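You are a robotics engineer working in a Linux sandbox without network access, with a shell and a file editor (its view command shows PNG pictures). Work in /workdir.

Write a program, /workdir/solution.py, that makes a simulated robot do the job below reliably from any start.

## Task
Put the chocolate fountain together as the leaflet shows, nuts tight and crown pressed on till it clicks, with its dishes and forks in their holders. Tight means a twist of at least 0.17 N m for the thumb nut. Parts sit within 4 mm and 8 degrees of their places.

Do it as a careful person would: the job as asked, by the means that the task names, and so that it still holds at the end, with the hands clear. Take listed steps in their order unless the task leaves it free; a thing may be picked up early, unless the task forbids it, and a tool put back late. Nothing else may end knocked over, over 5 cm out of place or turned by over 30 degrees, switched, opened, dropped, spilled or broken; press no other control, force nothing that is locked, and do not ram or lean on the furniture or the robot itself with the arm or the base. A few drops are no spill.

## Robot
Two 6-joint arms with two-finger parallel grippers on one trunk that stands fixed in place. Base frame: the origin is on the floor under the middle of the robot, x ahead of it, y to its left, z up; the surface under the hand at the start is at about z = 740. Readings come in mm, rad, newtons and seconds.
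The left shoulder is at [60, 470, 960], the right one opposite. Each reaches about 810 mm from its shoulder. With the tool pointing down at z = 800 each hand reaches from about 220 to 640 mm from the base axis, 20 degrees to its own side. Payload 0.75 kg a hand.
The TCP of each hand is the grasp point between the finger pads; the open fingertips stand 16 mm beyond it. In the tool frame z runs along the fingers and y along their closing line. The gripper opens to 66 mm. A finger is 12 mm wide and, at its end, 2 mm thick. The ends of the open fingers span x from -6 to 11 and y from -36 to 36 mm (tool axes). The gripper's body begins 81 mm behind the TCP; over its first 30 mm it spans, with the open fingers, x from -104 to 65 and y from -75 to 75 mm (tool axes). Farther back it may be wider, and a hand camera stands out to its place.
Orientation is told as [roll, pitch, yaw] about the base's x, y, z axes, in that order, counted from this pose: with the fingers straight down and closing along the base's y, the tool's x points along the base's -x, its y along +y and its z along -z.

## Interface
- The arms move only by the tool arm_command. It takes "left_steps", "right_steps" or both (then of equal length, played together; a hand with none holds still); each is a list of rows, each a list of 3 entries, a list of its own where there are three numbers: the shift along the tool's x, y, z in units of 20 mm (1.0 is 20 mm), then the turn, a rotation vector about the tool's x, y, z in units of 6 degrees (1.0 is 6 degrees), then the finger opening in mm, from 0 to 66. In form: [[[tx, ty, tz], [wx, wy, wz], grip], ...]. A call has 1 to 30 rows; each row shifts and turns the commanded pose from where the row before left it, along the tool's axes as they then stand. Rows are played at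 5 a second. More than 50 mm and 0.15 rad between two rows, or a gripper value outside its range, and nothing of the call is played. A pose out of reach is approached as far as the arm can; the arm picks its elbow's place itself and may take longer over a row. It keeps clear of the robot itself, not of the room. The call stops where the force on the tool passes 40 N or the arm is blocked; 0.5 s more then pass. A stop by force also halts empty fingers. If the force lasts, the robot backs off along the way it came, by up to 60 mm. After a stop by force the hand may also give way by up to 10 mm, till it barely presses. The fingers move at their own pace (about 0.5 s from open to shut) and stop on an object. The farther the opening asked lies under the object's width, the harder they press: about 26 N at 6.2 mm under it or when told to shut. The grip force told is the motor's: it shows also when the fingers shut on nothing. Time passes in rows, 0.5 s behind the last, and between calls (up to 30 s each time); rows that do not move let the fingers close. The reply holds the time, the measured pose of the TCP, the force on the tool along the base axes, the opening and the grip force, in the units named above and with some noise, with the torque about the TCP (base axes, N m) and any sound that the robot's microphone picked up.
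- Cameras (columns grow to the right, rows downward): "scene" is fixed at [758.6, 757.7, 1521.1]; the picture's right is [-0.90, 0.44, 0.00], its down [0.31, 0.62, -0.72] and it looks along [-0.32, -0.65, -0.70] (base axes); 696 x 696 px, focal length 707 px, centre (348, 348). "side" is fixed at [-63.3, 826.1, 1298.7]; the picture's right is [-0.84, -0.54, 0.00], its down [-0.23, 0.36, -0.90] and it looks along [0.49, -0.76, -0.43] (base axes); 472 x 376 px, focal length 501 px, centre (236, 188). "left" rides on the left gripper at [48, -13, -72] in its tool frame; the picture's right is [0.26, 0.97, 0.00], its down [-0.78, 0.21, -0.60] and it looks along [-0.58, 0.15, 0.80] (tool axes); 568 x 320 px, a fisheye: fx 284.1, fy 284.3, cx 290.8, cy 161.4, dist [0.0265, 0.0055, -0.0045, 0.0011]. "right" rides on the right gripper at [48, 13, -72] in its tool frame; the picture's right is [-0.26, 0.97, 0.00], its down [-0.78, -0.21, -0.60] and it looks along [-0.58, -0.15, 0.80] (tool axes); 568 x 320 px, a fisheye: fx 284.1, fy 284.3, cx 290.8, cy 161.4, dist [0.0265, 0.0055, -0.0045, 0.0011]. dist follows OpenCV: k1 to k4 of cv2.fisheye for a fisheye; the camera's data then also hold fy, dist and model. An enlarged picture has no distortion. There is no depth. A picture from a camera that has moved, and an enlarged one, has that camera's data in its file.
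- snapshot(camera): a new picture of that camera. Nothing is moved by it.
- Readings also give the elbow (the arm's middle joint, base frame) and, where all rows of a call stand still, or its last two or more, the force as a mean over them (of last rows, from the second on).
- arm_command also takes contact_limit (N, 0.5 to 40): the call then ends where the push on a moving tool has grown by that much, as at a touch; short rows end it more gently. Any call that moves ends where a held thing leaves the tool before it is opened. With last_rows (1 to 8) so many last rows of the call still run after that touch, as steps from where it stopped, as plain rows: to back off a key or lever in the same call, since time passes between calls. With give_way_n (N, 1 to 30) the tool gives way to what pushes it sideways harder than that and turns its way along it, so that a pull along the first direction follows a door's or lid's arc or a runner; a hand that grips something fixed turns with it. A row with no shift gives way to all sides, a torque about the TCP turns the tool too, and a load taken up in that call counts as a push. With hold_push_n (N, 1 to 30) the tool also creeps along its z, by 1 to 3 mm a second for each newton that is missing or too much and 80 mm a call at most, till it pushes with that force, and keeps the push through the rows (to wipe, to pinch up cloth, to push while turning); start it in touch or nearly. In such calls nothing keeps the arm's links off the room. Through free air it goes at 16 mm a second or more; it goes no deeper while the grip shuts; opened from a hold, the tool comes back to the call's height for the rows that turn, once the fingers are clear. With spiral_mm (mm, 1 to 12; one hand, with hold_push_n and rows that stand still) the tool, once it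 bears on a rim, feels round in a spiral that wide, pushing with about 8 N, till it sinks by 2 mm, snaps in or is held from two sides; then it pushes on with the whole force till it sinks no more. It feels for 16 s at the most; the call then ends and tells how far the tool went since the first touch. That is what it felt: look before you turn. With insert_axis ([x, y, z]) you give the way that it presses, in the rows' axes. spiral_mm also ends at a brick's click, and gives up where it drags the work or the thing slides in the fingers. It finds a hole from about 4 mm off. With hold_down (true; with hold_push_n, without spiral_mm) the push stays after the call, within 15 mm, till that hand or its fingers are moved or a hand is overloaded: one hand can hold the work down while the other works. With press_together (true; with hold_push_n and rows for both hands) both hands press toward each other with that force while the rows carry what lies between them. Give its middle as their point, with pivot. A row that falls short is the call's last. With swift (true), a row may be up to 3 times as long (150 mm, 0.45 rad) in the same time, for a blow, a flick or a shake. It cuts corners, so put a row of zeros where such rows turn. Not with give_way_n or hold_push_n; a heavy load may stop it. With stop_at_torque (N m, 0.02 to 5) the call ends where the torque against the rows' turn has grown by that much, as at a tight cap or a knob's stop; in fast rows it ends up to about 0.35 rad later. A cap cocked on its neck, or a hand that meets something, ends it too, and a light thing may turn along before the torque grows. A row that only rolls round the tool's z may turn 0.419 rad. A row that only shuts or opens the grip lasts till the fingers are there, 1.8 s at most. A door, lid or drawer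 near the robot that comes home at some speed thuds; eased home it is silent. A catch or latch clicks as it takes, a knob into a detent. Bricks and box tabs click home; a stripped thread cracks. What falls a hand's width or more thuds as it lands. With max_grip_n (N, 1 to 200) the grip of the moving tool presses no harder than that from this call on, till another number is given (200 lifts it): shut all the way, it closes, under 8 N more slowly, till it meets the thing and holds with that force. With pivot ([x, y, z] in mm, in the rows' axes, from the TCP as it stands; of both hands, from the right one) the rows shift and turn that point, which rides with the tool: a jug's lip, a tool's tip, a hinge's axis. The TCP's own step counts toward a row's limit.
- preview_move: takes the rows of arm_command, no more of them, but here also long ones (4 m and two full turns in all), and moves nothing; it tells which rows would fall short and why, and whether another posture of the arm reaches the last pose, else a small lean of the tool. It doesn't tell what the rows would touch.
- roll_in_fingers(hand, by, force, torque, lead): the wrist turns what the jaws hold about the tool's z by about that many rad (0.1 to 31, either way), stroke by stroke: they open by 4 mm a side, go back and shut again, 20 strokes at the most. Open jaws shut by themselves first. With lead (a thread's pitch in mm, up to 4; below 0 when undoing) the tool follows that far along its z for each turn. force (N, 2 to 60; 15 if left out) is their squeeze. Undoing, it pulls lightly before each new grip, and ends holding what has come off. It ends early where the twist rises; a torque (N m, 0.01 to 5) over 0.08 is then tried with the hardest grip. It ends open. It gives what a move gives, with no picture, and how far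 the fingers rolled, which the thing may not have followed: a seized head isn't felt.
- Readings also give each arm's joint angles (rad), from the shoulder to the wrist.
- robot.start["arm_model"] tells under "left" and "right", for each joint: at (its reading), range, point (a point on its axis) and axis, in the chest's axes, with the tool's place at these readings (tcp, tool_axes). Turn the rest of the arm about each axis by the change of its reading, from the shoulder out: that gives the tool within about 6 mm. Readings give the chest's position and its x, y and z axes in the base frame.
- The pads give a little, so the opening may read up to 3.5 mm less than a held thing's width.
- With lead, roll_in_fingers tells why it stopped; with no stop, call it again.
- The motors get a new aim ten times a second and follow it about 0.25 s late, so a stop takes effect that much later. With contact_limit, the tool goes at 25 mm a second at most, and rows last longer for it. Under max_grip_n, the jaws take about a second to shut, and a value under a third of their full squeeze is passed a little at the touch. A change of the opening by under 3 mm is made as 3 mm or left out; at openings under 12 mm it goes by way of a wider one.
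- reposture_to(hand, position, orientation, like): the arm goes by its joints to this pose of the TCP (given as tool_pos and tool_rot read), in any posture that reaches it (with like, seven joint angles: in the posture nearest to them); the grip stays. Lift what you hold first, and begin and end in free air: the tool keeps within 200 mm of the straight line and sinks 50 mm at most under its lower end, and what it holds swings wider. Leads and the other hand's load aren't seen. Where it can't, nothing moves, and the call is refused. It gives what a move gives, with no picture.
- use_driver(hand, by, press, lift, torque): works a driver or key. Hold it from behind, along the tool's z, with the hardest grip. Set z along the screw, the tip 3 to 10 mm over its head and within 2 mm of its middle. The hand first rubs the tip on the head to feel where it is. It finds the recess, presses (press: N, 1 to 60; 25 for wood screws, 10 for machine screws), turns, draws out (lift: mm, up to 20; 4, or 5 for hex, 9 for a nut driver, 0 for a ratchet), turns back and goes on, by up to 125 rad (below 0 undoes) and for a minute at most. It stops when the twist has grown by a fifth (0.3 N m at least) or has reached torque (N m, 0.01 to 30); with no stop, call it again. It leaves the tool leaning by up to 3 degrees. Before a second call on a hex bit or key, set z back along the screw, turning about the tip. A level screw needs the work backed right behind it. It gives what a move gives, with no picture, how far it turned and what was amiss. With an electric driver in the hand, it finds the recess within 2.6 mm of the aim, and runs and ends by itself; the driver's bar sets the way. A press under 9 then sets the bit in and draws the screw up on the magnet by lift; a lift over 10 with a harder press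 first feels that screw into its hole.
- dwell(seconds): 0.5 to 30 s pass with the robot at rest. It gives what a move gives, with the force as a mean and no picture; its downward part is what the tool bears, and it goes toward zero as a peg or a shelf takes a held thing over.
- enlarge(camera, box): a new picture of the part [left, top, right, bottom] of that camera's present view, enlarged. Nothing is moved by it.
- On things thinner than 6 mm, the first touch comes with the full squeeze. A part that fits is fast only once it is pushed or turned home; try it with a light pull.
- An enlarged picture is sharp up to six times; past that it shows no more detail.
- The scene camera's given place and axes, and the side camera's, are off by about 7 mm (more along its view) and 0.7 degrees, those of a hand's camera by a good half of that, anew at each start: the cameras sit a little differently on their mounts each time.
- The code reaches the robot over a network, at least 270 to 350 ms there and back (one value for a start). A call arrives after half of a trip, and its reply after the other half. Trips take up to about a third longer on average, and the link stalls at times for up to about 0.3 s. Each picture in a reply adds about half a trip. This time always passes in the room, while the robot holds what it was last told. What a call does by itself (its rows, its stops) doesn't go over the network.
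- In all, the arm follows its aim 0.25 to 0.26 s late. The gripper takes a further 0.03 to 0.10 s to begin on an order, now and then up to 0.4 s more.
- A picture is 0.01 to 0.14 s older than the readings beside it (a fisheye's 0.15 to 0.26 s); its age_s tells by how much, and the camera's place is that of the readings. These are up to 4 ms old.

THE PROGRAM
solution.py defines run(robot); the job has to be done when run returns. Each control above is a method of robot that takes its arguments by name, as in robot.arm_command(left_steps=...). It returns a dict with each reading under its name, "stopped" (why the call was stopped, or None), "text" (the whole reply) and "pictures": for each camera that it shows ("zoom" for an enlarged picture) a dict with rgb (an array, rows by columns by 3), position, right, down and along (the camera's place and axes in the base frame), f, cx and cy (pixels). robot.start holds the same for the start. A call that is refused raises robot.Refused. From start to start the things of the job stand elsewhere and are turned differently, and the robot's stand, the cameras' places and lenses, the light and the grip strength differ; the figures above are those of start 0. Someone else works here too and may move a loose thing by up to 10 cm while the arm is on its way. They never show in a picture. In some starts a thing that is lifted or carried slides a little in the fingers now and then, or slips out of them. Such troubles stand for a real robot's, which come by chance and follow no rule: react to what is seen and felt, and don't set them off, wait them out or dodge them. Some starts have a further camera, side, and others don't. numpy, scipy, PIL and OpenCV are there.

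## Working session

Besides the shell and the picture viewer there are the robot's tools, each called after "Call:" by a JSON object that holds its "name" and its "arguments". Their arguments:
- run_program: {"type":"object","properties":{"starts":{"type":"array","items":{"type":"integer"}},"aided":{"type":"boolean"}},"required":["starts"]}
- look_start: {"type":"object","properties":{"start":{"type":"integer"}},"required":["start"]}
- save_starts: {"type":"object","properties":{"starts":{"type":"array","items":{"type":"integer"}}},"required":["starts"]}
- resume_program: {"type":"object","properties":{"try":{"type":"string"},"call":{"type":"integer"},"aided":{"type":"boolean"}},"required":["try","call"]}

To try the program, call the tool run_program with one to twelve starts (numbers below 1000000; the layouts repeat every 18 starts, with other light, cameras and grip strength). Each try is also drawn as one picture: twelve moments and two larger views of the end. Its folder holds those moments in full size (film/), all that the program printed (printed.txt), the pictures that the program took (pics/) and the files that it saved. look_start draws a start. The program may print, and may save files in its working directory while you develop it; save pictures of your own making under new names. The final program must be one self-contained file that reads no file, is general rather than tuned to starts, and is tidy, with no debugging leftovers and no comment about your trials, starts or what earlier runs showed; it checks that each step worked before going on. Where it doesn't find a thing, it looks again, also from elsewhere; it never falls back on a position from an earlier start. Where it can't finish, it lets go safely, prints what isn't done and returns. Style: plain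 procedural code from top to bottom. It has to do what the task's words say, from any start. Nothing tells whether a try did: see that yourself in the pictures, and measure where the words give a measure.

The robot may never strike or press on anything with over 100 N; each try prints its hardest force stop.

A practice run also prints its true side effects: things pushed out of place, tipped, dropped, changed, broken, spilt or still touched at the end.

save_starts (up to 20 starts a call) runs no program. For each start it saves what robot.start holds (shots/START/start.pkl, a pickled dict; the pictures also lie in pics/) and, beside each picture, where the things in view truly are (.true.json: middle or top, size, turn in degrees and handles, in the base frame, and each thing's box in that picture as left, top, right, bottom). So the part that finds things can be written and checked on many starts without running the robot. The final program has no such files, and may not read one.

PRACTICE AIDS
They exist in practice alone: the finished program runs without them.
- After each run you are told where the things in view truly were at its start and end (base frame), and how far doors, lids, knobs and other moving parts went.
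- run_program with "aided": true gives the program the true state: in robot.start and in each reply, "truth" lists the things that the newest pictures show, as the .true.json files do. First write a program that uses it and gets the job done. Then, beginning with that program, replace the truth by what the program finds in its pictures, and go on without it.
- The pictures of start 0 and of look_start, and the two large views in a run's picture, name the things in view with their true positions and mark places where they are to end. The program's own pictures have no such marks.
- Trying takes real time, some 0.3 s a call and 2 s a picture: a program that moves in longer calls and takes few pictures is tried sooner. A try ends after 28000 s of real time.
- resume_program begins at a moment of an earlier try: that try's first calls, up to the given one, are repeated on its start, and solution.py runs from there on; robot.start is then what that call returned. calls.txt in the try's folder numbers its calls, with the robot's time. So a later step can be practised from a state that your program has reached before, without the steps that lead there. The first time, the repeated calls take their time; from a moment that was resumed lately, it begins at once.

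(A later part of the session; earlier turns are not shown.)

```bash
cd /workdir && cat src/60_seeing.py src/65_finding.py
```

```text
# ---------------------------------------------------------------- looking

cameras = {}
BODY_SHAPES = {hand: make_shape((-15, 0, -125), 130, hulls=[hull(p) for p in body_pieces(hand)]) for hand in HANDS}
LINK_SHAPE = make_shape((0, 0, 150), 200, cones=lathe([(0, -40), (42, -40), (42, 330), (0, 330)]))


def arm_screens(hand, own):
    """The parts of an arm that may be in the way of a camera; for its own camera only the fingers."""
    tool, wide = tool_pose(hand), np.array([1.04, 1.01, 1.0])
    pieces = [hull(np.vstack([p * wide + d for d in np.vstack([np.eye(3), -np.eye(3)]) * (0.5 if own else 2)]))
              for p in finger_pieces(arms[hand]["width"])]
    screens = [(make_shape((0, 0, -35), 100, hulls=pieces), tool)]
    if not own:
        points = carry(stand_of(hand), links(hand, arms[hand]["q"])[0][1:4])
        screens += [(LINK_SHAPE, frame(a, turn(swing(EZ, b - a)))) for a, b in zip(points, points[1:])]
        screens.append((BODY_SHAPES[hand], tool))
    return screens


def thing_screens(*skip):
    return [(SHAPES[t["name"]], t["pose"]) for t in things if not any(t is s for s in skip)]


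def lens_of(name):
    """A camera's whole view as it stands now, without a new picture."""
    pose = tool_pose(name) @ mount_of(name) if name in HANDS else cameras[name]["pose"]
    return dict(cameras[name], pose=pose, name=name, screens=[s for hand in HANDS for s in arm_screens(hand, hand == name)])


def look(name, points=None):
    """A new picture of a camera, enlarged to hold some points; None if they are out of its view."""
    lens = lens_of(name)
    if points is None:
        picture = link["robot"].snapshot(camera=name)["pictures"][name]
    else:
        size = np.array(lens["rgb"].shape[1::-1])
        ahead = unit(points - lens["pose"][:3, 3]) @ lens["pose"][:3, 2] > 0.55
        uv = project(lens, points[ahead])
        if not in_picture(lens, uv).any():
            return None
        low, high = np.clip(uv.min(0) - 6, 0, size), np.clip(uv.max(0) + 6, 0, size)
        box = np.round(np.append(low, high)).astype(int).tolist()
        picture = link["robot"].enlarge(camera=name, box=box)["pictures"]["zoom"]
    return dict(make_view(picture), pose=lens["pose"], name=name, screens=lens["screens"])


def around(p, r):
    return np.asarray(p, float) + r * np.vstack([np.eye(3), -np.eye(3), unit(np.array(np.meshgrid(*[(-1, 1)] * 3)).reshape(3, -1).T)])


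def extent(thing, margin, pose=None):
    P = carry(thing["pose"] if pose is None else pose, thing_points(thing))
    return np.vstack([P + d for d in around((0, 0, 0), margin)[:6]])


def fixed_parts(skip=None):
    return [(SHAPES[t["name"]], t["pose"]) for t in things if t.get("landmark") and t is not skip]


def loose_screens():
    return [(SHAPES[t["name"]], t["pose"]) for t in things if not t.get("landmark")]


def find_camera(view, doubt):
    """Correct a view's pose from the fountain's fixed parts in it; doubt (mm) is how far off they may appear."""
    eye, axes, parts = view["pose"][:3, 3], view["pose"][:3, :3], fixed_parts()
    far = norm(eye - SHAPES["base"]["middle"])
    starts = [np.eye(4)]
    if doubt > 4:
        step = max(doubt / 12, 2) / far
        moves = move_grid(*[(as_turn(axes[:, k]), doubt / far, step) for k in (0, 1)], (as_turn(axes[:, 2]), doubt / 400, 1.5 * RAD))
        scores = vote(view, *parts[0], moves, eye, step * far, loose_screens())
        starts = [nudged(np.eye(4), move, eye) for move in best_moves(moves, scores, 3, 8, far)]
    reaches = [r for r in (8, 6, 4, 3, 2, 1.2, 0.8) if r <= max(doubt, 2)]
    fits = [fit(parts, start, [view], [doubt] * 3 + [doubt / 300] * 3, reaches=reaches, screens=loose_screens(), prior=np.eye(4)) for start in starts]
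    best = max(fits, key=lambda f: f["found"])
    if best["found"] < 0.4 or best["count"] < 40:
        return None
    view["pose"] = inverse(best["pose"]) @ view["pose"]
    view["screens"] = [(shape, inverse(best["pose"]) @ pose) for shape, pose in view["screens"]]
    return best


def calibrate_mount(hand):
    """Find where a hand's camera sits from the outlines of the open fingers."""
    arm, shape = arms[hand], fingers_shape(arms[hand]["width"])
    view = dict(look(hand, carry(tool_pose(hand), around((3, 0, 0), 50))), pose=arm["mount"], screens=[])
    fine, tried = move_grid(*[(as_shift(e), 3, 1.5) for e in np.eye(3)]), []
    for coarse in move_grid(*[(as_shift(e), 12, 6) for e in np.eye(3)]):
        scores = vote(view, shape, frame(coarse[:3]), fine, TIP, 1.5)
        tried.append((scores.max(), coarse[:3] + fine[scores.argmax(), :3]))
    fits = [fit([(shape, np.eye(4))], frame(shift), [view], [5] * 3 + [0.6 * RAD] * 3, about=arm["mount"][:3, 3],
                reaches=(2, 1.5, 1, 0.6, 0.4, 0.3), prior=np.eye(4)) for _, shift in sorted(tried, key=lambda t: -t[0])[:4]]
    best = max(fits, key=lambda f: f["found"])
    if best["found"] > 0.75:
        arm["mount"] = inverse(best["pose"]) @ arm["mount"]
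    return best["found"] > 0.75


def red_spot(view):
    """The middle of the motor housing, taken as the largest red patch."""
    rgb = cv2.GaussianBlur(view["rgb"], (0, 0), 1.5).astype(float)
    red = (rgb[..., 0] > 1.7 * rgb[..., 1:].max(2)) & (rgb[..., 0] > 45)
    count, _, stats, middles = cv2.connectedComponentsWithStats(red.astype(np.uint8))
    if count < 2:
        return None
    k = 1 + stats[1:, 4].argmax()
    p = at_height(view, middles[k], 52)
    return p if stats[k, 4] > 8000 * px_per_mm(view, p) ** 2 else None


def move_origin(M):
    """Make the pose M the origin of the frame that everything is told in."""
    for arm in arms.values():
        arm["stand"] = inverse(M) @ arm["stand"]
    for item in list(cameras.values()) + [t for t in things if t["name"] != "base" and not t.get("done")]:
        item["pose"] = inverse(M) @ item["pose"]


def find_base(name):
    """Put the origin under the fountain's base, as one camera shows it."""
    p = red_spot(look(name))
    view = None if p is None else look(name, around(p, 230))
    if view is None:
        return False
    moves, tried = move_grid((as_shift(EX), 32, 4), (as_shift(EY), 32, 4), (as_turn(EZ), 3 * RAD, 1.5 * RAD)), []
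    for yaw in np.arange(-42, 43, 7) * RAD:
        pose = upright(p * [1, 1, 0], yaw)
        scores = vote(view, SHAPES["base"], pose, moves, p, 4)
        tried.append((scores.max(), nudged(pose, moves[scores.argmax()], p)))
    move_origin(max(tried, key=lambda t: t[0])[1])
    return True


def tints(view):
    """Redness, blueness and lightness of each pixel, on a log scale."""
    red, green, blue = np.moveaxis(np.log(cv2.GaussianBlur(view["rgb"], (0, 0), 1.0) + np.float32(4)), 2, 0)
    return np.dstack([red - green, blue - green, green])


def note_mat(view):
    """Keep the mat's colour as a camera shows it round the base."""
    P = move_grid((EX, 170, 10), (EY, 260, 10))
    uv = project(view, P[~hidden_in(view, P, view["screens"] + fixed_parts())])
    cameras[view["name"]].setdefault("mat", np.median(pixels(tints(view), uv[in_picture(view, uv)]), axis=0))


def calibrate_fixed(name):
    view = look(name, np.vstack([extent(t, 25) for t in things if t.get("landmark")]))
    if view is not None and find_camera(view, 35):
        cameras[name].update(pose=view["pose"], known=True)
        note_mat(view)


def calibrate_hand(hand, doubt):
    """Learn the arm's errors from a look at the fountain's fixed parts; gives the view if that worked."""
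    view = look(hand, np.vstack([extent(t, 0) for t in things if t.get("landmark")]))
    best = None if view is None else find_camera(view, doubt)
    if best:
        learn_errors(hand, arms[hand]["q"], view["pose"], SHAPES["base"]["middle"], 0.5 * best["cov"])
        note_mat(view)
    return view if best else None


def gaze(hand, at, heading, tilt, far, roll=0.0):
    """The joint angles that put a point into the free upper part of the hand camera's picture."""
    R = tool_axes(heading, tilt) @ turn(EZ * roll)
    mount = arms[hand]["mount"]
    return angles_for(hand, frame(at - R @ (mount[:3, 3] + far * unit(mount[:3, 2] - 0.33 * mount[:3, 1])), R))


def fixed_views(points):
    views = [look(name, points) for name in cameras if cameras[name].get("known")]
    return [view for view in views if view is not None]


def follow_base():
    """Keep the origin under the fountain's base, which may have been pushed a little."""
    base = named("base")[0]
    views = fixed_views(extent(base, 15))
    best = fit([(SHAPES["base"], np.eye(4))], np.eye(4), views, [3, 3, 0.01, 1e-4, 1e-4, 2 * RAD], reaches=(6, 4, 3, 2, 1.2, 0.8),
               screens=thing_screens(base))
    say("BASE", best["found"], best["count"], ptxt(best["pose"]))
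    if best["found"] > 0.4:
        move_origin(best["pose"])


def get_bearings(robot):
    """Find the fountain's base, and from it the true poses of the cameras and the hands."""
    link["robot"] = robot
    to_mat = frame((0, 0, -740 - MAT_THICKNESS))
    for hand in HANDS:
        arms[hand] = {"stand": to_mat, "errors": np.zeros(len(ERROR_SPREAD)), "cov": np.diag(ERROR_SPREAD ** 2), "grip": 66.0, "holds": None,
                      "sag": np.array([0, -0.026, -0.012, 0, 0, 0]), "rub": np.array([0.003, 0.021, 0.011, 0.003, 0.003, 0.003])}
    read(robot.start)
    for name, picture in robot.start["pictures"].items():
        cameras[name] = make_view(picture)
        cameras[name]["pose"] = to_mat @ cameras[name]["pose"]
        if name in HANDS:
            arms[name]["mount"] = inverse(tool_pose(name)) @ cameras[name]["pose"]
    for hand in HANDS:
        reposture(hand, PARKED[hand])
    fixed = [name for name in cameras if name not in HANDS]
    if not any(find_base(name) for name in fixed):
        raise Trouble("the fountain's base is not to be seen")
    things.extend({"name": name, "pose": frame(p), "landmark": True} for name, p in (("base", (0, 0, 0)), ("rack", RACK)))
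    things.extend({"name": "fork" if hole in RACK_HOLES else "auger", "pose": frame(RACK + (*hole, 0))} for hole in RACK_HOLES + [AUGER_HOLE])
    for name in fixed:
        calibrate_fixed(name)
    for hand in HANDS:
        side, doubt, mounted = SIDE[hand], 40, False
        for heading, tilt, far, roll in ((-25, 20, 400, 0), (-75, 10, 360, 0), (-40, 35, 380, 70), (-60, 32, 370, -50)):
            travel(hand, gaze(hand, np.array([0, 30.0 * side, 30]), side * heading * RAD, tilt * RAD, far, side * roll * RAD), 66)
            mounted = mounted or calibrate_mount(hand)
            if mounted and calibrate_hand(hand, doubt):
                doubt = 15
        if doubt > 15:
            raise Trouble("the %s hand's camera does not find the base" % hand)
    park("right")


# ---------------------------------------------------------------- finding the loose things

LOOSE = {"bowl": 1, "tower": 1, "large tier": 1, "medium tier": 1, "small tier": 1, "dish": 2, "crown": 1, "nut": 2}
TWOFOLD, SLENDER = ("bowl", "tower"), ("auger", "fork")
MAT_EDGE = -214


def named(name):
    return [t for t in things if t["name"] == name]


def across(far):
    return [(as_shift(EX), far), (as_shift(EY), far)]


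def seek(view, thing, pose, axes, spread, grain=2.0, about=None, tries=3, shape=None):
    """Search for a thing near a pose, along some moves given with their extents, and fit it."""
    shape, screens = shape or SHAPES[thing["name"]], thing_screens(thing)
    about = carry(pose, shape["middle"]) if about is None else about
    moves = move_grid(*[(move, far, grain / (1 if move[:3].any() else shape["size"])) for move, far in axes])
    scores = vote(view, shape, pose, moves, about, grain, screens)
    starts = [nudged(pose, move, about) for move in best_moves(moves, scores, tries, 1.9 * grain, shape["size"])] or [pose]
    finest = max(0.5, 1.2 / px_per_mm(view, about))
    fits = [fit([(shape, np.eye(4))], start, [view], spread, about=carry(start @ inverse(pose), about), screens=screens, prior=start,
                reaches=np.geomspace(1.5 * grain, finest, 5)) for start in starts]
    return max(fits, key=lambda f: f["found"])


def standing_spread(name):
    return [4, 4, 1.5, 0.6 * RAD, 0.6 * RAD, 4 * RAD if name in TWOFOLD else 1e-4]


def best_yaw(view, thing, pose):
    """Turn a bowl or a tower so that its holes and flange meet the picture's edges."""
    shape = SHAPES[thing["name"]]
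    marks = dict(shape, rings=shape["rings"][-2:], sides=shape["sides"][:0])
    moves = move_grid((as_shift(EX), 1, 1), (as_shift(EY), 1, 1))
    turns = [turned(pose, EZ * yaw) for yaw in np.arange(0, 180, 2) * RAD]
    return max(turns, key=lambda M: vote(view, marks, M, moves, M[:3, 3], 1.5, thing_screens(thing), 90).max())


def is_free(name, p):
    """Whether a thing could stand at a point, on the mat or the table beside it."""
    blocks = np.vstack([bulk_of(t) for t in things])
    blocks[:, 5] = -1e4
    return -250 < p[0] < 174 and abs(p[1]) < 495 and distances(np.array([[p[0], p[1], 3]]), blocks).min() > SHAPES[name]["bulk"][0, 4] - 6


def upright_fits(view, name, centre, radius):
    """Fits of an upright thing at its likeliest places within a radius of a point."""
    shape, screens, places = dict(SHAPES[name], lines=[]), thing_screens(), []
    tile = np.clip(0.08 * norm(view["pose"][:3, 3] - centre), 16, 48) // 4 * 4
    moves = move_grid(*[(*axis, 4) for axis in across(tile)])
    for offset in move_grid((EX, radius - tile, 2 * tile), (EY, radius - tile, 2 * tile)):
        pose = frame((centre + offset) * [1, 1, 0])
        if -245 - tile < pose[0, 3] < 170 + tile and in_picture(view, project(view, carry(pose, shape["middle"])), -20):
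            scores = vote(view, shape, pose, moves, pose[:3, 3], 4, screens, 120)
            places += [(scores[k], pose[:3, 3] + moves[k, :3]) for k in scores.argsort()[-4:]]
    kept, thing = [], {"name": name}
    for _, p in sorted(places, key=lambda place: -place[0]):
        if len(kept) < 3 + LOOSE[name] and all(norm(p - other) > 14 for other in kept) and is_free(name, p):
            kept.append(p)
    fits = [seek(view, thing, frame(p), across(6), standing_spread(name), tries=2, shape=shape) for p in kept]
    if name in TWOFOLD:
        fits = [seek(view, thing, best_yaw(view, thing, f["pose"]), across(2), standing_spread(name), tries=1)
                for f in sorted(fits, key=lambda f: -f["found"])[:2]]
    return fits


def grey_patches(view, skip=None):
    """Masks of the dark grey patches that are about as large as a nut and no part of a known thing."""
    red, blue, light = np.moveaxis(tints(view) - cameras[view["name"]]["mat"], 2, 0)
    grey = ((red > 0.12) & (blue > -0.13) & (light < -0.15) | (light < -1.15)).astype(np.uint8)
    rows, cols = np.nonzero(grey[::3, ::3])
    behind = at_height(view, 3 * np.column_stack([cols, rows]) + 1, -MAT_THICKNESS)
    own = np.zeros_like(grey[::3, ::3])
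    own[rows, cols] = (behind[:, 0] > -256) & ~hidden_in(view, behind, view["screens"] + thing_screens(skip))
    grey *= np.kron(own, np.ones((3, 3), np.uint8))[:len(grey), :len(grey[0])]
    size = 2 * int(2.5 * px_per_mm(view, at_height(view, np.array(grey.shape[::-1]) / 2, 0))) + 1
    grey = cv2.morphologyEx(grey, cv2.MORPH_OPEN, cv2.getStructuringElement(cv2.MORPH_ELLIPSE, (size, size)))
    count, labels, stats, middles = cv2.connectedComponentsWithStats(grey)
    return [labels == k for k in range(1, count) if 150 < stats[k, 4] / px_per_mm(view, at_height(view, middles[k], 0)) ** 2 < 1300]


def overlap(view, patch, points):
    """How well the outline round some points covers a patch, from 0 to 1."""
    inside = cv2.fillConvexPoly(np.zeros(patch.shape, np.uint8), cv2.convexHull(np.round(project(view, points)).astype(np.int32)), 1) > 0
    return np.sum(inside & patch) / np.sum(inside | patch)


def nut_fit(view, nut, patch):
    """The best fit of a nut to a patch: flat, leaning on the mat's edge, or standing on its rim."""
    uv = np.mean(np.nonzero(patch), axis=1)[::-1]
    x, middle = at_height(view, uv, 3)[0], SHAPES["nut"]["middle"]
    floors = [z for z, possible in ((0, x > MAT_EDGE - 8), (-MAT_THICKNESS, x < MAT_EDGE)) if possible]
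    ways = [(np.eye(3), z + 7, 1) for z in floors]
    ways += [(turn(EZ * yaw) @ turn(EY * 90 * RAD), z + 12.2, 10) for z in floors for yaw in np.arange(0, 180, 22.5) * RAD]
    ways += [(turn(-EY * lean * RAD), 1, 10) for lean in (25, 40, 55) if abs(x - MAT_EDGE + 9) < 12]
    fits = [seek(view, nut, frame(at_height(view, uv, z) - R @ middle, R), across(2),
                 [4, 4, 2] + [doubt * RAD] * 3, tries=1) for R, z, doubt in ways]
    for f in fits:
        f["found"] = np.sqrt(f["found"] * overlap(view, patch, carry(f["pose"], thing_points(nut))))
    return max(fits, key=lambda f: f["found"] + 0.04 * (lean_of(f["pose"]) < 10 * RAD))


def missing():
    return [name for name, count in LOOSE.items() if len(named(name)) < count]


def spot(view, centre, radius, least=0.66):
    """Add to the things those missing ones that a view shows clearly near a point."""
    for name in missing():
        if name == "nut":
            fits = [nut_fit(view, {"name": name}, patch) for patch in grey_patches(view)]
        else:
            fits = upright_fits(view, name, centre, radius)
        for best in sorted(fits, key=lambda f: -f["found"]):
            thing = {"name": name, "pose": best["pose"]}
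            shown = in_picture(view, project(view, extent(thing, 0))).mean() > 0.7 and best["count"] > 14
            if name in missing() and best["found"] > least and shown and is_free(name, carry(best["pose"], SHAPES[name]["middle"])):
                things.append(thing)


def vantages():
    """Views of the mat's parts with their middles and radii: from the fixed cameras, then from free hands."""
    corners = np.array([(a, b, 0) for a in (-1, 1) for b in (-1, 1)])
    for name in cameras:
        for x, y, radius in ((-40, 320, 215), (-40, -320, 215), (-150, 0, 170)) if cameras[name].get("known") else ():
            centre = np.array([x, y, 0.0])
            yield look(name, np.vstack([centre + radius * corners + EZ * z for z in (0, 60)])), centre, radius
    for x, y in ((-160, 70), (-150, 330), (40, 350)):
        for hand in HANDS:
            centre = np.array([x, y * SIDE[hand], 0.0])
            out = centre - carry(stand_of(hand), SHOULDER[hand])
            travel(hand, gaze(hand, centre, np.arctan2(out[1], out[0]), np.clip(norm(out[:2]) / 8 - 65, -15, 25) * RAD, 370))
            yield look(hand, around(centre, 170)), centre, 220


def survey():
    """Look about until all loose things are known."""
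    seen = []
    for vantage in vantages() if missing() else ():
        if vantage[0] is not None:
            seen.append(vantage)
            spot(*vantage)
        if not missing():
            return
    for vantage in seen:
        spot(*vantage, 0.55)
```

```bash
cd /workdir && cat src/70_grasps.py src/80_handling.py src/85_seating.py
```

```text
# ---------------------------------------------------------------- choosing a grasp

PAD, CORNER, BITE = np.array([3.4, 0, 8.0]), np.array([8.04, 0, 15.7]), np.array([3.4, 0, 11.5])
YAWS = np.arange(24) * 15 * RAD
STAND_OFF, RISE, CRAMPED = 70, 50, 100


def pinch(tilt, low, aside=0.0):
    """The tool's pose in a thing's frame: the pads on its axis, or aside of it, and the fingertips down to a height."""
    R = tool_axes(0, tilt * RAD)
    return frame(np.append(EY[:2] * aside - (R @ PAD)[:2], low - (R @ CORNER)[2]), R)


def kind(width, opening, grasps):
    return {"width": width, "opening": opening, "grasps": grasps}


KINDS = {
    "bowl": kind(2.7, 26, [pinch(tilt, 22.5, side * 93.7) for tilt in (0, 15, 30) for side in (1, -1)]),
    "tower": kind(26.9, 60, [pinch(tilt, 143) for tilt in (35, 45, 55, 25)]),
    "nut": kind(24.4, 36, [pinch(34, 5.5)]),
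    "auger": kind(12.7, 40, [pinch(tilt, 174) for tilt in (70, 65, 75, 60)]),
    "large tier": kind(45, 66, [pinch(tilt, 23.5) for tilt in (55, 58, 52)]),
    "medium tier": kind(39, 62, [pinch(tilt, 23.5) for tilt in (50, 55, 45)]),
    "small tier": kind(34, 58, [pinch(tilt, 23.5) for tilt in (50, 55, 45)]),
    "crown": kind(38.5, 62, [pinch(tilt, 15) for tilt in (50, 55, 45)]),
    "dish": kind(51, 66, [pinch(tilt, 15) for tilt in (0, 15, 30)]),
    "fork": kind(11.7, 36, [pinch(tilt, 130) for tilt in (45, 55, 35, 65)]),
}


def backed(M, by):
    return M @ frame((0, 0, -by))


def awkwardness(hand, M, rise, opening, blocks, body_blocks):
    """A cost of a tool pose with the way in along the fingers and the way up; infinite where a joint or the room runs out."""
    poses = [M, backed(M, STAND_OFF / 2), backed(M, STAND_OFF), shifted(M, EZ * rise / 2), shifted(M, EZ * rise)]
    angles = [angles_for(hand, pose) for pose in poses]
    margin = min(within_range(q) for q in angles)
    if margin < -0.06:
        return np.inf
    points = hand_points(hand, opening)
    room = min(min(clearance(hand, q, points, blocks), gap(carry(pose, BODY_POINTS[hand]), body_blocks)) for q, pose in zip(angles, poses))
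    if room < -1.5:
        return np.inf
    cost = 3 * np.exp(-margin / 0.15) + 4 * np.exp(-room / 8) + 0.25 * abs(angles[0][3]) + 0.15 * abs(angles[0][5])
    return cost + CRAMPED * (margin < 0 or room < 1.5)


def costs_round(hand, thing, pose, grasp, rise, opening):
    """The cost of a grasp of a thing at a pose, for each turn about the vertical."""
    blocks, own = obstacles(hand, [thing], other_arm=False), bulk_of(thing, pose)
    middle = carry(pose, SHAPES[thing["name"]]["middle"])
    return np.array([awkwardness(hand, turned(pose @ grasp, EZ * yaw, middle), rise, opening, blocks, own) for yaw in YAWS])


def plan_carry(hand, thing, goal, descent):
    """The easiest way for a hand to take an upright thing to a goal: its cost, the grasp and the goal."""
    spec, best = KINDS[thing["name"]], (CRAMPED, None, goal)
    for rank, grasp in enumerate(spec["grasps"]):
        take = costs_round(hand, thing, thing["pose"], grasp, RISE, spec["opening"]) + 0.12 * rank
        if take.min() >= best[0]:
            continue
        leave = costs_round(hand, thing, goal, grasp, descent, release_opening(thing))
        costs = take + (np.minimum(leave, np.roll(leave, 12)) if thing["name"] in TWOFOLD else leave.min())
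        if costs.min() < best[0]:
            best = (costs.min(), upright((0, 0, 0), YAWS[costs.argmin()]) @ grasp, goal)
    return best


def release_opening(thing):
    return min(KINDS[thing["name"]]["width"] + (7 if thing["name"] == "nut" else 15), 66)


def plan_righting(hand, nut, goal):
    """The easiest way to take a tipped nut across its rim and set it down so that it falls flat, upper face up."""
    middle, axis = carry(nut["pose"], SHAPES["nut"]["middle"]), nut["pose"][:3, 2]
    axis = axis * np.sign(axis @ [-0.3, 0, 1])
    lean, best = np.arccos(axis[2]), (CRAMPED, None, goal)
    left = max(lean - 58 * RAD, 0)
    down = turned(nut["pose"], unit(np.cross(axis, EZ)) * (lean - left), middle)
    down = shifted(down, goal[:3, 3] + EZ * (8 * np.cos(left) + 13.2 * np.sin(left)) - middle)
    blocks = obstacles(hand, [nut], other_arm=False)
    for way, tilt, out in itertools.product((1, -1), (28, 15), (0, 3)):
        R = tool_axes(np.arctan2(-way * axis[1], -way * axis[0]), way * tilt * RAD)
        M = frame(middle + out * axis - R @ BITE, R)
        cost = awkwardness(hand, M, RISE, KINDS["nut"]["opening"], blocks, bulk_of(nut))
        if cost < best[0]:
            cost += costs_round(hand, nut, down, inverse(nut["pose"]) @ M, RISE, release_opening(nut)).min()
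            best = min(best, (cost, inverse(nut["pose"]) @ M, down), key=lambda plan: plan[0])
    return best


def is_tipped(thing):
    return lean_of(thing["pose"]) > 15 * RAD


def free_spots(thing):
    """Poses where a thing could be parked: for a fork the empty sockets, else the free places on the mat between the arms."""
    blocks = np.vstack([bulk_of(t) for t in things if t is not thing])
    if thing["name"] in SLENDER:
        spots = [frame((*p, TRAY_TOP)) for p in SOCKETS if thing["name"] == "fork"]
        return [M for M in spots if all(norm((t["pose"] - M)[:2, 3]) > 15 for t in named("fork"))]
    blocks[:, 5], rated = -1e4, []
    for p in move_grid((EX, 180, 20), (EY, 420, 30)):
        P = carry(upright(p, yaw_of(thing["pose"])), thing_points(thing))
        room = gap(P, blocks, 70)
        if room > 22 and P[:, 0].min() > MAT_EDGE + 18:
            rated.append((norm(p - [-160, 0, 0]) - 4 * room, p))
    spots = []
    for _, p in sorted(rated, key=lambda r: r[0]):
        if len(spots) < 10 and all(norm(p - M[:3, 3]) > 45 for M in spots):
            spots.append(upright(p, yaw_of(thing["pose"])))
    return spots


def plan_direct(candidates, goal, descent):
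    """The cost, grasp, goal, hand and thing of the easiest way to get one of some things to a goal."""
    plans = [(*plan_carry(hand, thing, goal, descent), hand, thing) for thing in candidates if not is_tipped(thing) for hand in HANDS]
    return min(plans + [(CRAMPED,)], key=lambda plan: plan[0])


def plan_relay(candidates, goal, descent):
    """The like for a first move to a spot from where a hand can take the thing on to the goal."""
    plans = [(CRAMPED,)]
    for thing in candidates:
        for spot in free_spots(thing):
            if norm((spot - goal)[:3, 3]) < 15 or len(plans) > 4:
                continue
            pose, thing["pose"] = thing["pose"], spot
            onward = plan_direct([thing], goal, descent)[0]
            thing["pose"] = pose
            for hand in HANDS if onward < CRAMPED else ():
                cost, *way = plan_righting(hand, thing, spot) if is_tipped(thing) else plan_carry(hand, thing, spot, RISE)
                if cost < CRAMPED:
                    plans.append((cost + onward, *way, hand, thing))
    return min(plans, key=lambda plan: plan[0])


# ---------------------------------------------------------------- taking hold

def forget(thing):
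    things[:] = [t for t in things if t is not thing]


def accept(thing, best):
    """Take a fit as a thing's pose; a thing that was not found is forgotten, to be looked for anew."""
    if best is None or best["found"] < 0.5 or best["count"] < 15:
        if thing["name"] not in SLENDER:
            forget(thing)
        raise Trouble("the %s is not where it was" % thing["name"])
    thing["pose"] = best["pose"]


def find_lean(thing):
    """Find from the fixed cameras how a slender thing leans in its hole."""
    start, spread = frame(thing["pose"][:3, 3]), [1, 1, 0.7, 2 * RAD, 2 * RAD, 1e-4]
    views = fixed_views(extent(thing, 20))
    fits = [seek(view, thing, start, [(as_turn(e), 7 * RAD) for e in (EX, EY)], spread, 1.0, start[:3, 3]) for view in views]
    for v, f in zip(views, fits): note("lean", thing, v, f)
    good = [f for f in fits if f["found"] > 0.55 and f["count"] > 10]
    if good:
        thing["pose"] = max(good, key=lambda f: f["found"] * np.sqrt(f["count"]))["pose"]


def look_from_above(thing):
    """Find with the nearer hand's camera how a bowl or a tower is turned, or how a nut lies."""
    name, middle = thing["name"], carry(thing["pose"], SHAPES[thing["name"]]["middle"])
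    hand = "left" if carry(inverse(stand_of("left")), middle)[1] > 0 else "right"
    out = middle - carry(stand_of(hand), SHOULDER[hand])
    for far in (170, 230, 290) if name == "nut" else (290, 340):
        q = gaze(hand, middle, np.arctan2(out[1], out[0]), np.clip(norm(out[:2]) / 7 - 60, -15, 30) * RAD, far)
        if clearance(hand, q, hand_points(hand, 66), obstacles(hand, other_arm=False)) > 25:
            break
    travel(hand, q, 66)
    view = look(hand, extent(thing, 20))
    if name == "nut":
        fits = [nut_fit(view, thing, patch) for patch in grey_patches(view, thing)]
        best = min(fits, key=lambda f: norm(carry(f["pose"], SHAPES[name]["middle"]) - middle), default=None)
    else:
        best = seek(view, thing, thing["pose"], across(12), standing_spread(name), shape=dict(SHAPES[name], lines=[]))
        best = seek(view, thing, best_yaw(view, thing, best["pose"]), across(2), standing_spread(name), tries=1)
    if best: note("above", thing, view, best)
    accept(thing, best)


def look_closely(hand, thing, doubt):
    """Find a thing anew with the camera of a hand that is about to take it."""
    view, name = look(hand, extent(thing, doubt)), thing["name"]
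    if name in SLENDER:
        best = seek(view, thing, thing["pose"], [(as_shift(tool_pose(hand)[:3, 1]), doubt)], [1, 1, 1.5, 0.7 * RAD, 0.7 * RAD, 1e-4], 1.0)
    elif is_tipped(thing):
        best = seek(view, thing, thing["pose"], across(doubt), [3, 3, 1.5] + [4 * RAD] * 3)
    else:
        best = seek(view, thing, thing["pose"], across(doubt) + [(as_turn(EZ), 6 * RAD)] * (name in TWOFOLD), standing_spread(name))
    note("close", thing, view, best)
    accept(thing, best)


def grip_spread(tool, slide, pivot):
    """How a held thing may sit between the pads: it slides and pivots in their plane, and hardly moves otherwise."""
    axes = np.kron(np.eye(2), tool[:3, :3])
    return axes @ np.diag(np.array([slide, 0.6, slide, 2 * RAD, pivot, 2 * RAD]) ** 2) @ axes.T


def is_holding(hand):
    return arms[hand]["width"] > KINDS[arms[hand]["holds"]["name"]]["width"] - 6


def find_in_hand(hand):
    """Find how the held thing sits between the fingers now."""
    thing, tool = arms[hand]["holds"], tool_pose(hand)
    view, fits = look(hand, extent(thing, 10)), []
    for slide, pivot in ((4, 10 * RAD), (12, 24 * RAD)):
        axes = [(as_shift(tool[:3, 0]), slide), (as_shift(tool[:3, 2]), slide), (as_turn(tool[:3, 1]), pivot)]
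        if thing["name"] == "bowl":
            axes[0] = (as_turn(tool[:3, 0]), 6 * RAD)
        fits.append(seek(view, thing, thing["pose"], axes, grip_spread(tool, 2, 4 * RAD), 2 + slide // 12, carry(tool, PAD)))
        note("held", thing, view, fits[-1])
        if fits[-1]["found"] > 0.65:
            break
    best = max(fits, key=lambda f: f["found"] + 0.05 * (f is fits[0]))
    if best["found"] < 0.35 or not is_holding(hand):
        raise Trouble("the %s is not seen in the %s hand" % (thing["name"], hand))
    thing["pose"], thing["in hand"] = best["pose"], inverse(tool) @ best["pose"]


def take(hand, thing, grasp):
    """Close in on a thing while looking at it, grip it and lift it."""
    spec = KINDS[thing["name"]]
    travel(hand, angles_for(hand, backed(thing["pose"] @ grasp, STAND_OFF)), spec["opening"])
    look_closely(hand, thing, 12)
    glide(hand, backed(thing["pose"] @ grasp, 24))
    look_closely(hand, thing, 4)
    M = thing["pose"] @ grasp
    glide(hand, backed(M, 8), 6)
    settle(hand, backed(M, 8), 1.2, tries=2)
    glide(hand, M, 4, free=False)
    width = grip_at(hand, 0)
    say('miss', miss_of(hand, M, TIP)[0], 'width', width)
    if abs(width - spec["width"] + 1) > 4.5:
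        grip_at(hand, spec["opening"])
        raise Trouble("the %s hand has missed the %s" % (hand, thing["name"]))
    thing.update({"in hand": inverse(tool_pose(hand)) @ thing["pose"], "taken from": thing["pose"]})
    arms[hand]["holds"] = thing
    glide(hand, shifted(tool_pose(hand), EZ * RISE), 6, free=False)
    find_in_hand(hand)


def let_go(hand):
    """Open the fingers and draw the hand back along them."""
    thing = arms[hand]["holds"]
    arms[hand]["holds"] = None
    grip_at(hand, release_opening(thing))
    glide(hand, backed(tool_pose(hand), STAND_OFF), 8)


# ---------------------------------------------------------------- seating a held thing

def difference(pose, start, about):
    """The shift of a point and the turn about it that take one pose to another."""
    move = pose @ inverse(start)
    return np.append(carry(move, about) - about, turn_of(move[:3, :3]))


def measure(thing, goal, hands=()):
    """Refine a thing's pose against the fountain's fixed parts, in all views that show it; tells whether any did."""
    points = np.vstack([extent(thing, 25), extent(thing, 25, goal)])
    views = fixed_views(points) + [view for view in (look(hand, points) for hand in hands) if view is not None]
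    about, shape, spread = thing["pose"][:3, 3], SHAPES[thing["name"]], np.repeat([2, 2 * RAD], 3)
    weight, pull = np.diag(1 / spread ** 2), np.zeros(6)
    for view in views:
        doubt = 2.5 if view["name"] in HANDS else 0.5
        wobble = [doubt] * 3 + [doubt / 300] * 3
        reaches = np.geomspace(max(doubt, 1.2), max(0.4, 1.5 / px_per_mm(view, about)), 4)
        scene = fit(fixed_parts(thing), np.eye(4), [view], wobble, about, reaches, loose_screens())
        if scene["found"] < 0.4:
            scene.update(pose=np.eye(4), cov=np.diag(wobble) ** 2)
        note_scene(view, scene, thing)
        view["pose"] = inverse(scene["pose"]) @ view["pose"]
        view["screens"] = [(s, inverse(scene["pose"]) @ pose) for s, pose in view["screens"]]
        own = fit([(shape, np.eye(4))], thing["pose"], [view], 1.5 * spread, about, np.append(3, reaches), thing_screens(thing))
        note("measure", thing, view, own)
        if own["found"] > 0.5 and own["count"] > 15:
            trust = np.linalg.inv(own["cov"] + scene["cov"])
            weight, pull = weight + trust, pull + trust @ difference(own["pose"], thing["pose"], about)
    thing["pose"] = nudged(thing["pose"], np.linalg.solve(weight, pull), about)
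    say("MEASURED", thing["name"], (thing["pose"] - goal)[:3, 3], thing["pose"][:2, 2] / RAD, pull.any())
    return pull.any()


def measure_held(hand, goal):
    thing = arms[hand]["holds"]
    if measure(thing, goal, [hand]):
        thing["in hand"] = inverse(tool_pose(hand)) @ thing["pose"]
    else:
        find_in_hand(hand)


def tool_for(hand, pose, height=0.0):
    """The tool's pose that puts the held thing some height above a pose."""
    return shifted(pose, EZ * height) @ inverse(arms[hand]["holds"]["in hand"])


def hover(hand, goal, height, slack, tries):
    settle(hand, tool_for(hand, goal, height), slack, arms[hand]["holds"]["in hand"][:3, 3], tries)


def carry_over(hand, goal, descent):
    """Carry the held thing to above a goal; gives the goal, turned about the vertical to suit the arm."""
    thing = arms[hand]["holds"]
    for _ in range(3):
        sat = thing["in hand"]
        costs = costs_round(hand, thing, goal, inverse(sat), descent, release_opening(thing)) + 0.15 * (YAWS > 0)
        if thing["name"] in TWOFOLD:
            costs[np.arange(24) % 12 > 0] = np.inf
        if np.isinf(costs.min()):
            raise Trouble("the %s sits badly in the %s hand" % (thing["name"], hand))
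        goal = turned(goal, EZ * YAWS[costs.argmin()], carry(goal, SHAPES[thing["name"]]["middle"]))
        travel(hand, angles_for(hand, tool_for(hand, goal, descent)))
        find_in_hand(hand)
        if norm(difference(thing["in hand"], sat, PAD) * np.repeat([1, 60], 3)) < 4:
            break
    return goal


def feel_in(hand, goal, rim, play):
    """Try lightly where a held thing slips over an edge that lies rim above its goal, the likeliest place first."""
    thing = arms[hand]["holds"]
    places = move_grid((EX, 3, 0.15), (EY, 3, 0.15))
    apart = norm(places[:, None] - places, axis=2)
    belief = 1 / (1 + norm(places, axis=1) ** 2 / 0.6) ** 2.5
    for _ in range(5):
        aim = shifted(goal, places[(np.exp(-apart ** 2 / 0.5) @ belief).argmax()])
        hover(hand, aim, rim + 2.5, max(play, 0.6), 3)
        before = thing["pose"].copy()
        glide(hand, tool_for(hand, aim, rim - 7), 3, free=False)
        off = (thing["pose"] - goal)[:3, 3]
        say("peck aim", (aim - goal)[:2, 3], "hover", (before - goal)[:3, 3], "got", off, force(hand))
        if off[2] < rim - 3:
            return True
        belief *= 1 - 0.8 * np.exp(-(norm((places - off)[:, :2], axis=1) / play) ** 4)
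    return False


def is_seated(thing, goal):
    off, loose = (thing["pose"] - goal)[:3, 3], thing["name"] in SLENDER
    return abs(off[2]) < 2 and norm(off[:2]) < (5 if loose else 2.8) and lean_of(thing["pose"]) < (7 if loose else 3.5) * RAD


def seat(hand, goal, descent, rim, play):
    """Bring the held thing from above over an edge that fits it with some play, and down to its goal."""
    thing, goal = arms[hand]["holds"], carry_over(hand, goal, descent)
    for _ in range(4):
        measure_held(hand, goal)
        glide(hand, tool_for(hand, goal, rim + 5), 8)
        hover(hand, goal, rim + 5, 1.5, 1)
        measure_held(hand, goal)
        if feel_in(hand, goal, rim, play):
            for _ in range(2):
                glide(hand, tool_for(hand, goal, -3), 4, free=False)
                measure_held(hand, goal)
                if is_seated(thing, goal):
                    return goal
        glide(hand, tool_for(hand, goal, descent), 5, free=False)
        find_in_hand(hand)
    raise Trouble("the %s does not go home" % thing["name"])


def set_down(hand, spot):
    """Park the held thing on the mat or, if it is slender, in a hole."""
    thing = arms[hand]["holds"]
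    if thing["name"] in SLENDER:
        seat(hand, spot, RISE + 5, 40, 2)
    else:
        spot = carry_over(hand, spot, 35)
        glide(hand, tool_for(hand, spot, 5), 6)
        hover(hand, spot, 5, 1.5, 1)
        glide(hand, tool_for(hand, spot, -1), 3, free=False)
        thing["pose"] = upright(carry(thing["pose"], SHAPES[thing["name"]]["middle"]) * [1, 1, 0], yaw_of(thing["pose"]))
        thing["in hand"] = inverse(tool_pose(hand)) @ thing["pose"]
    let_go(hand)
```

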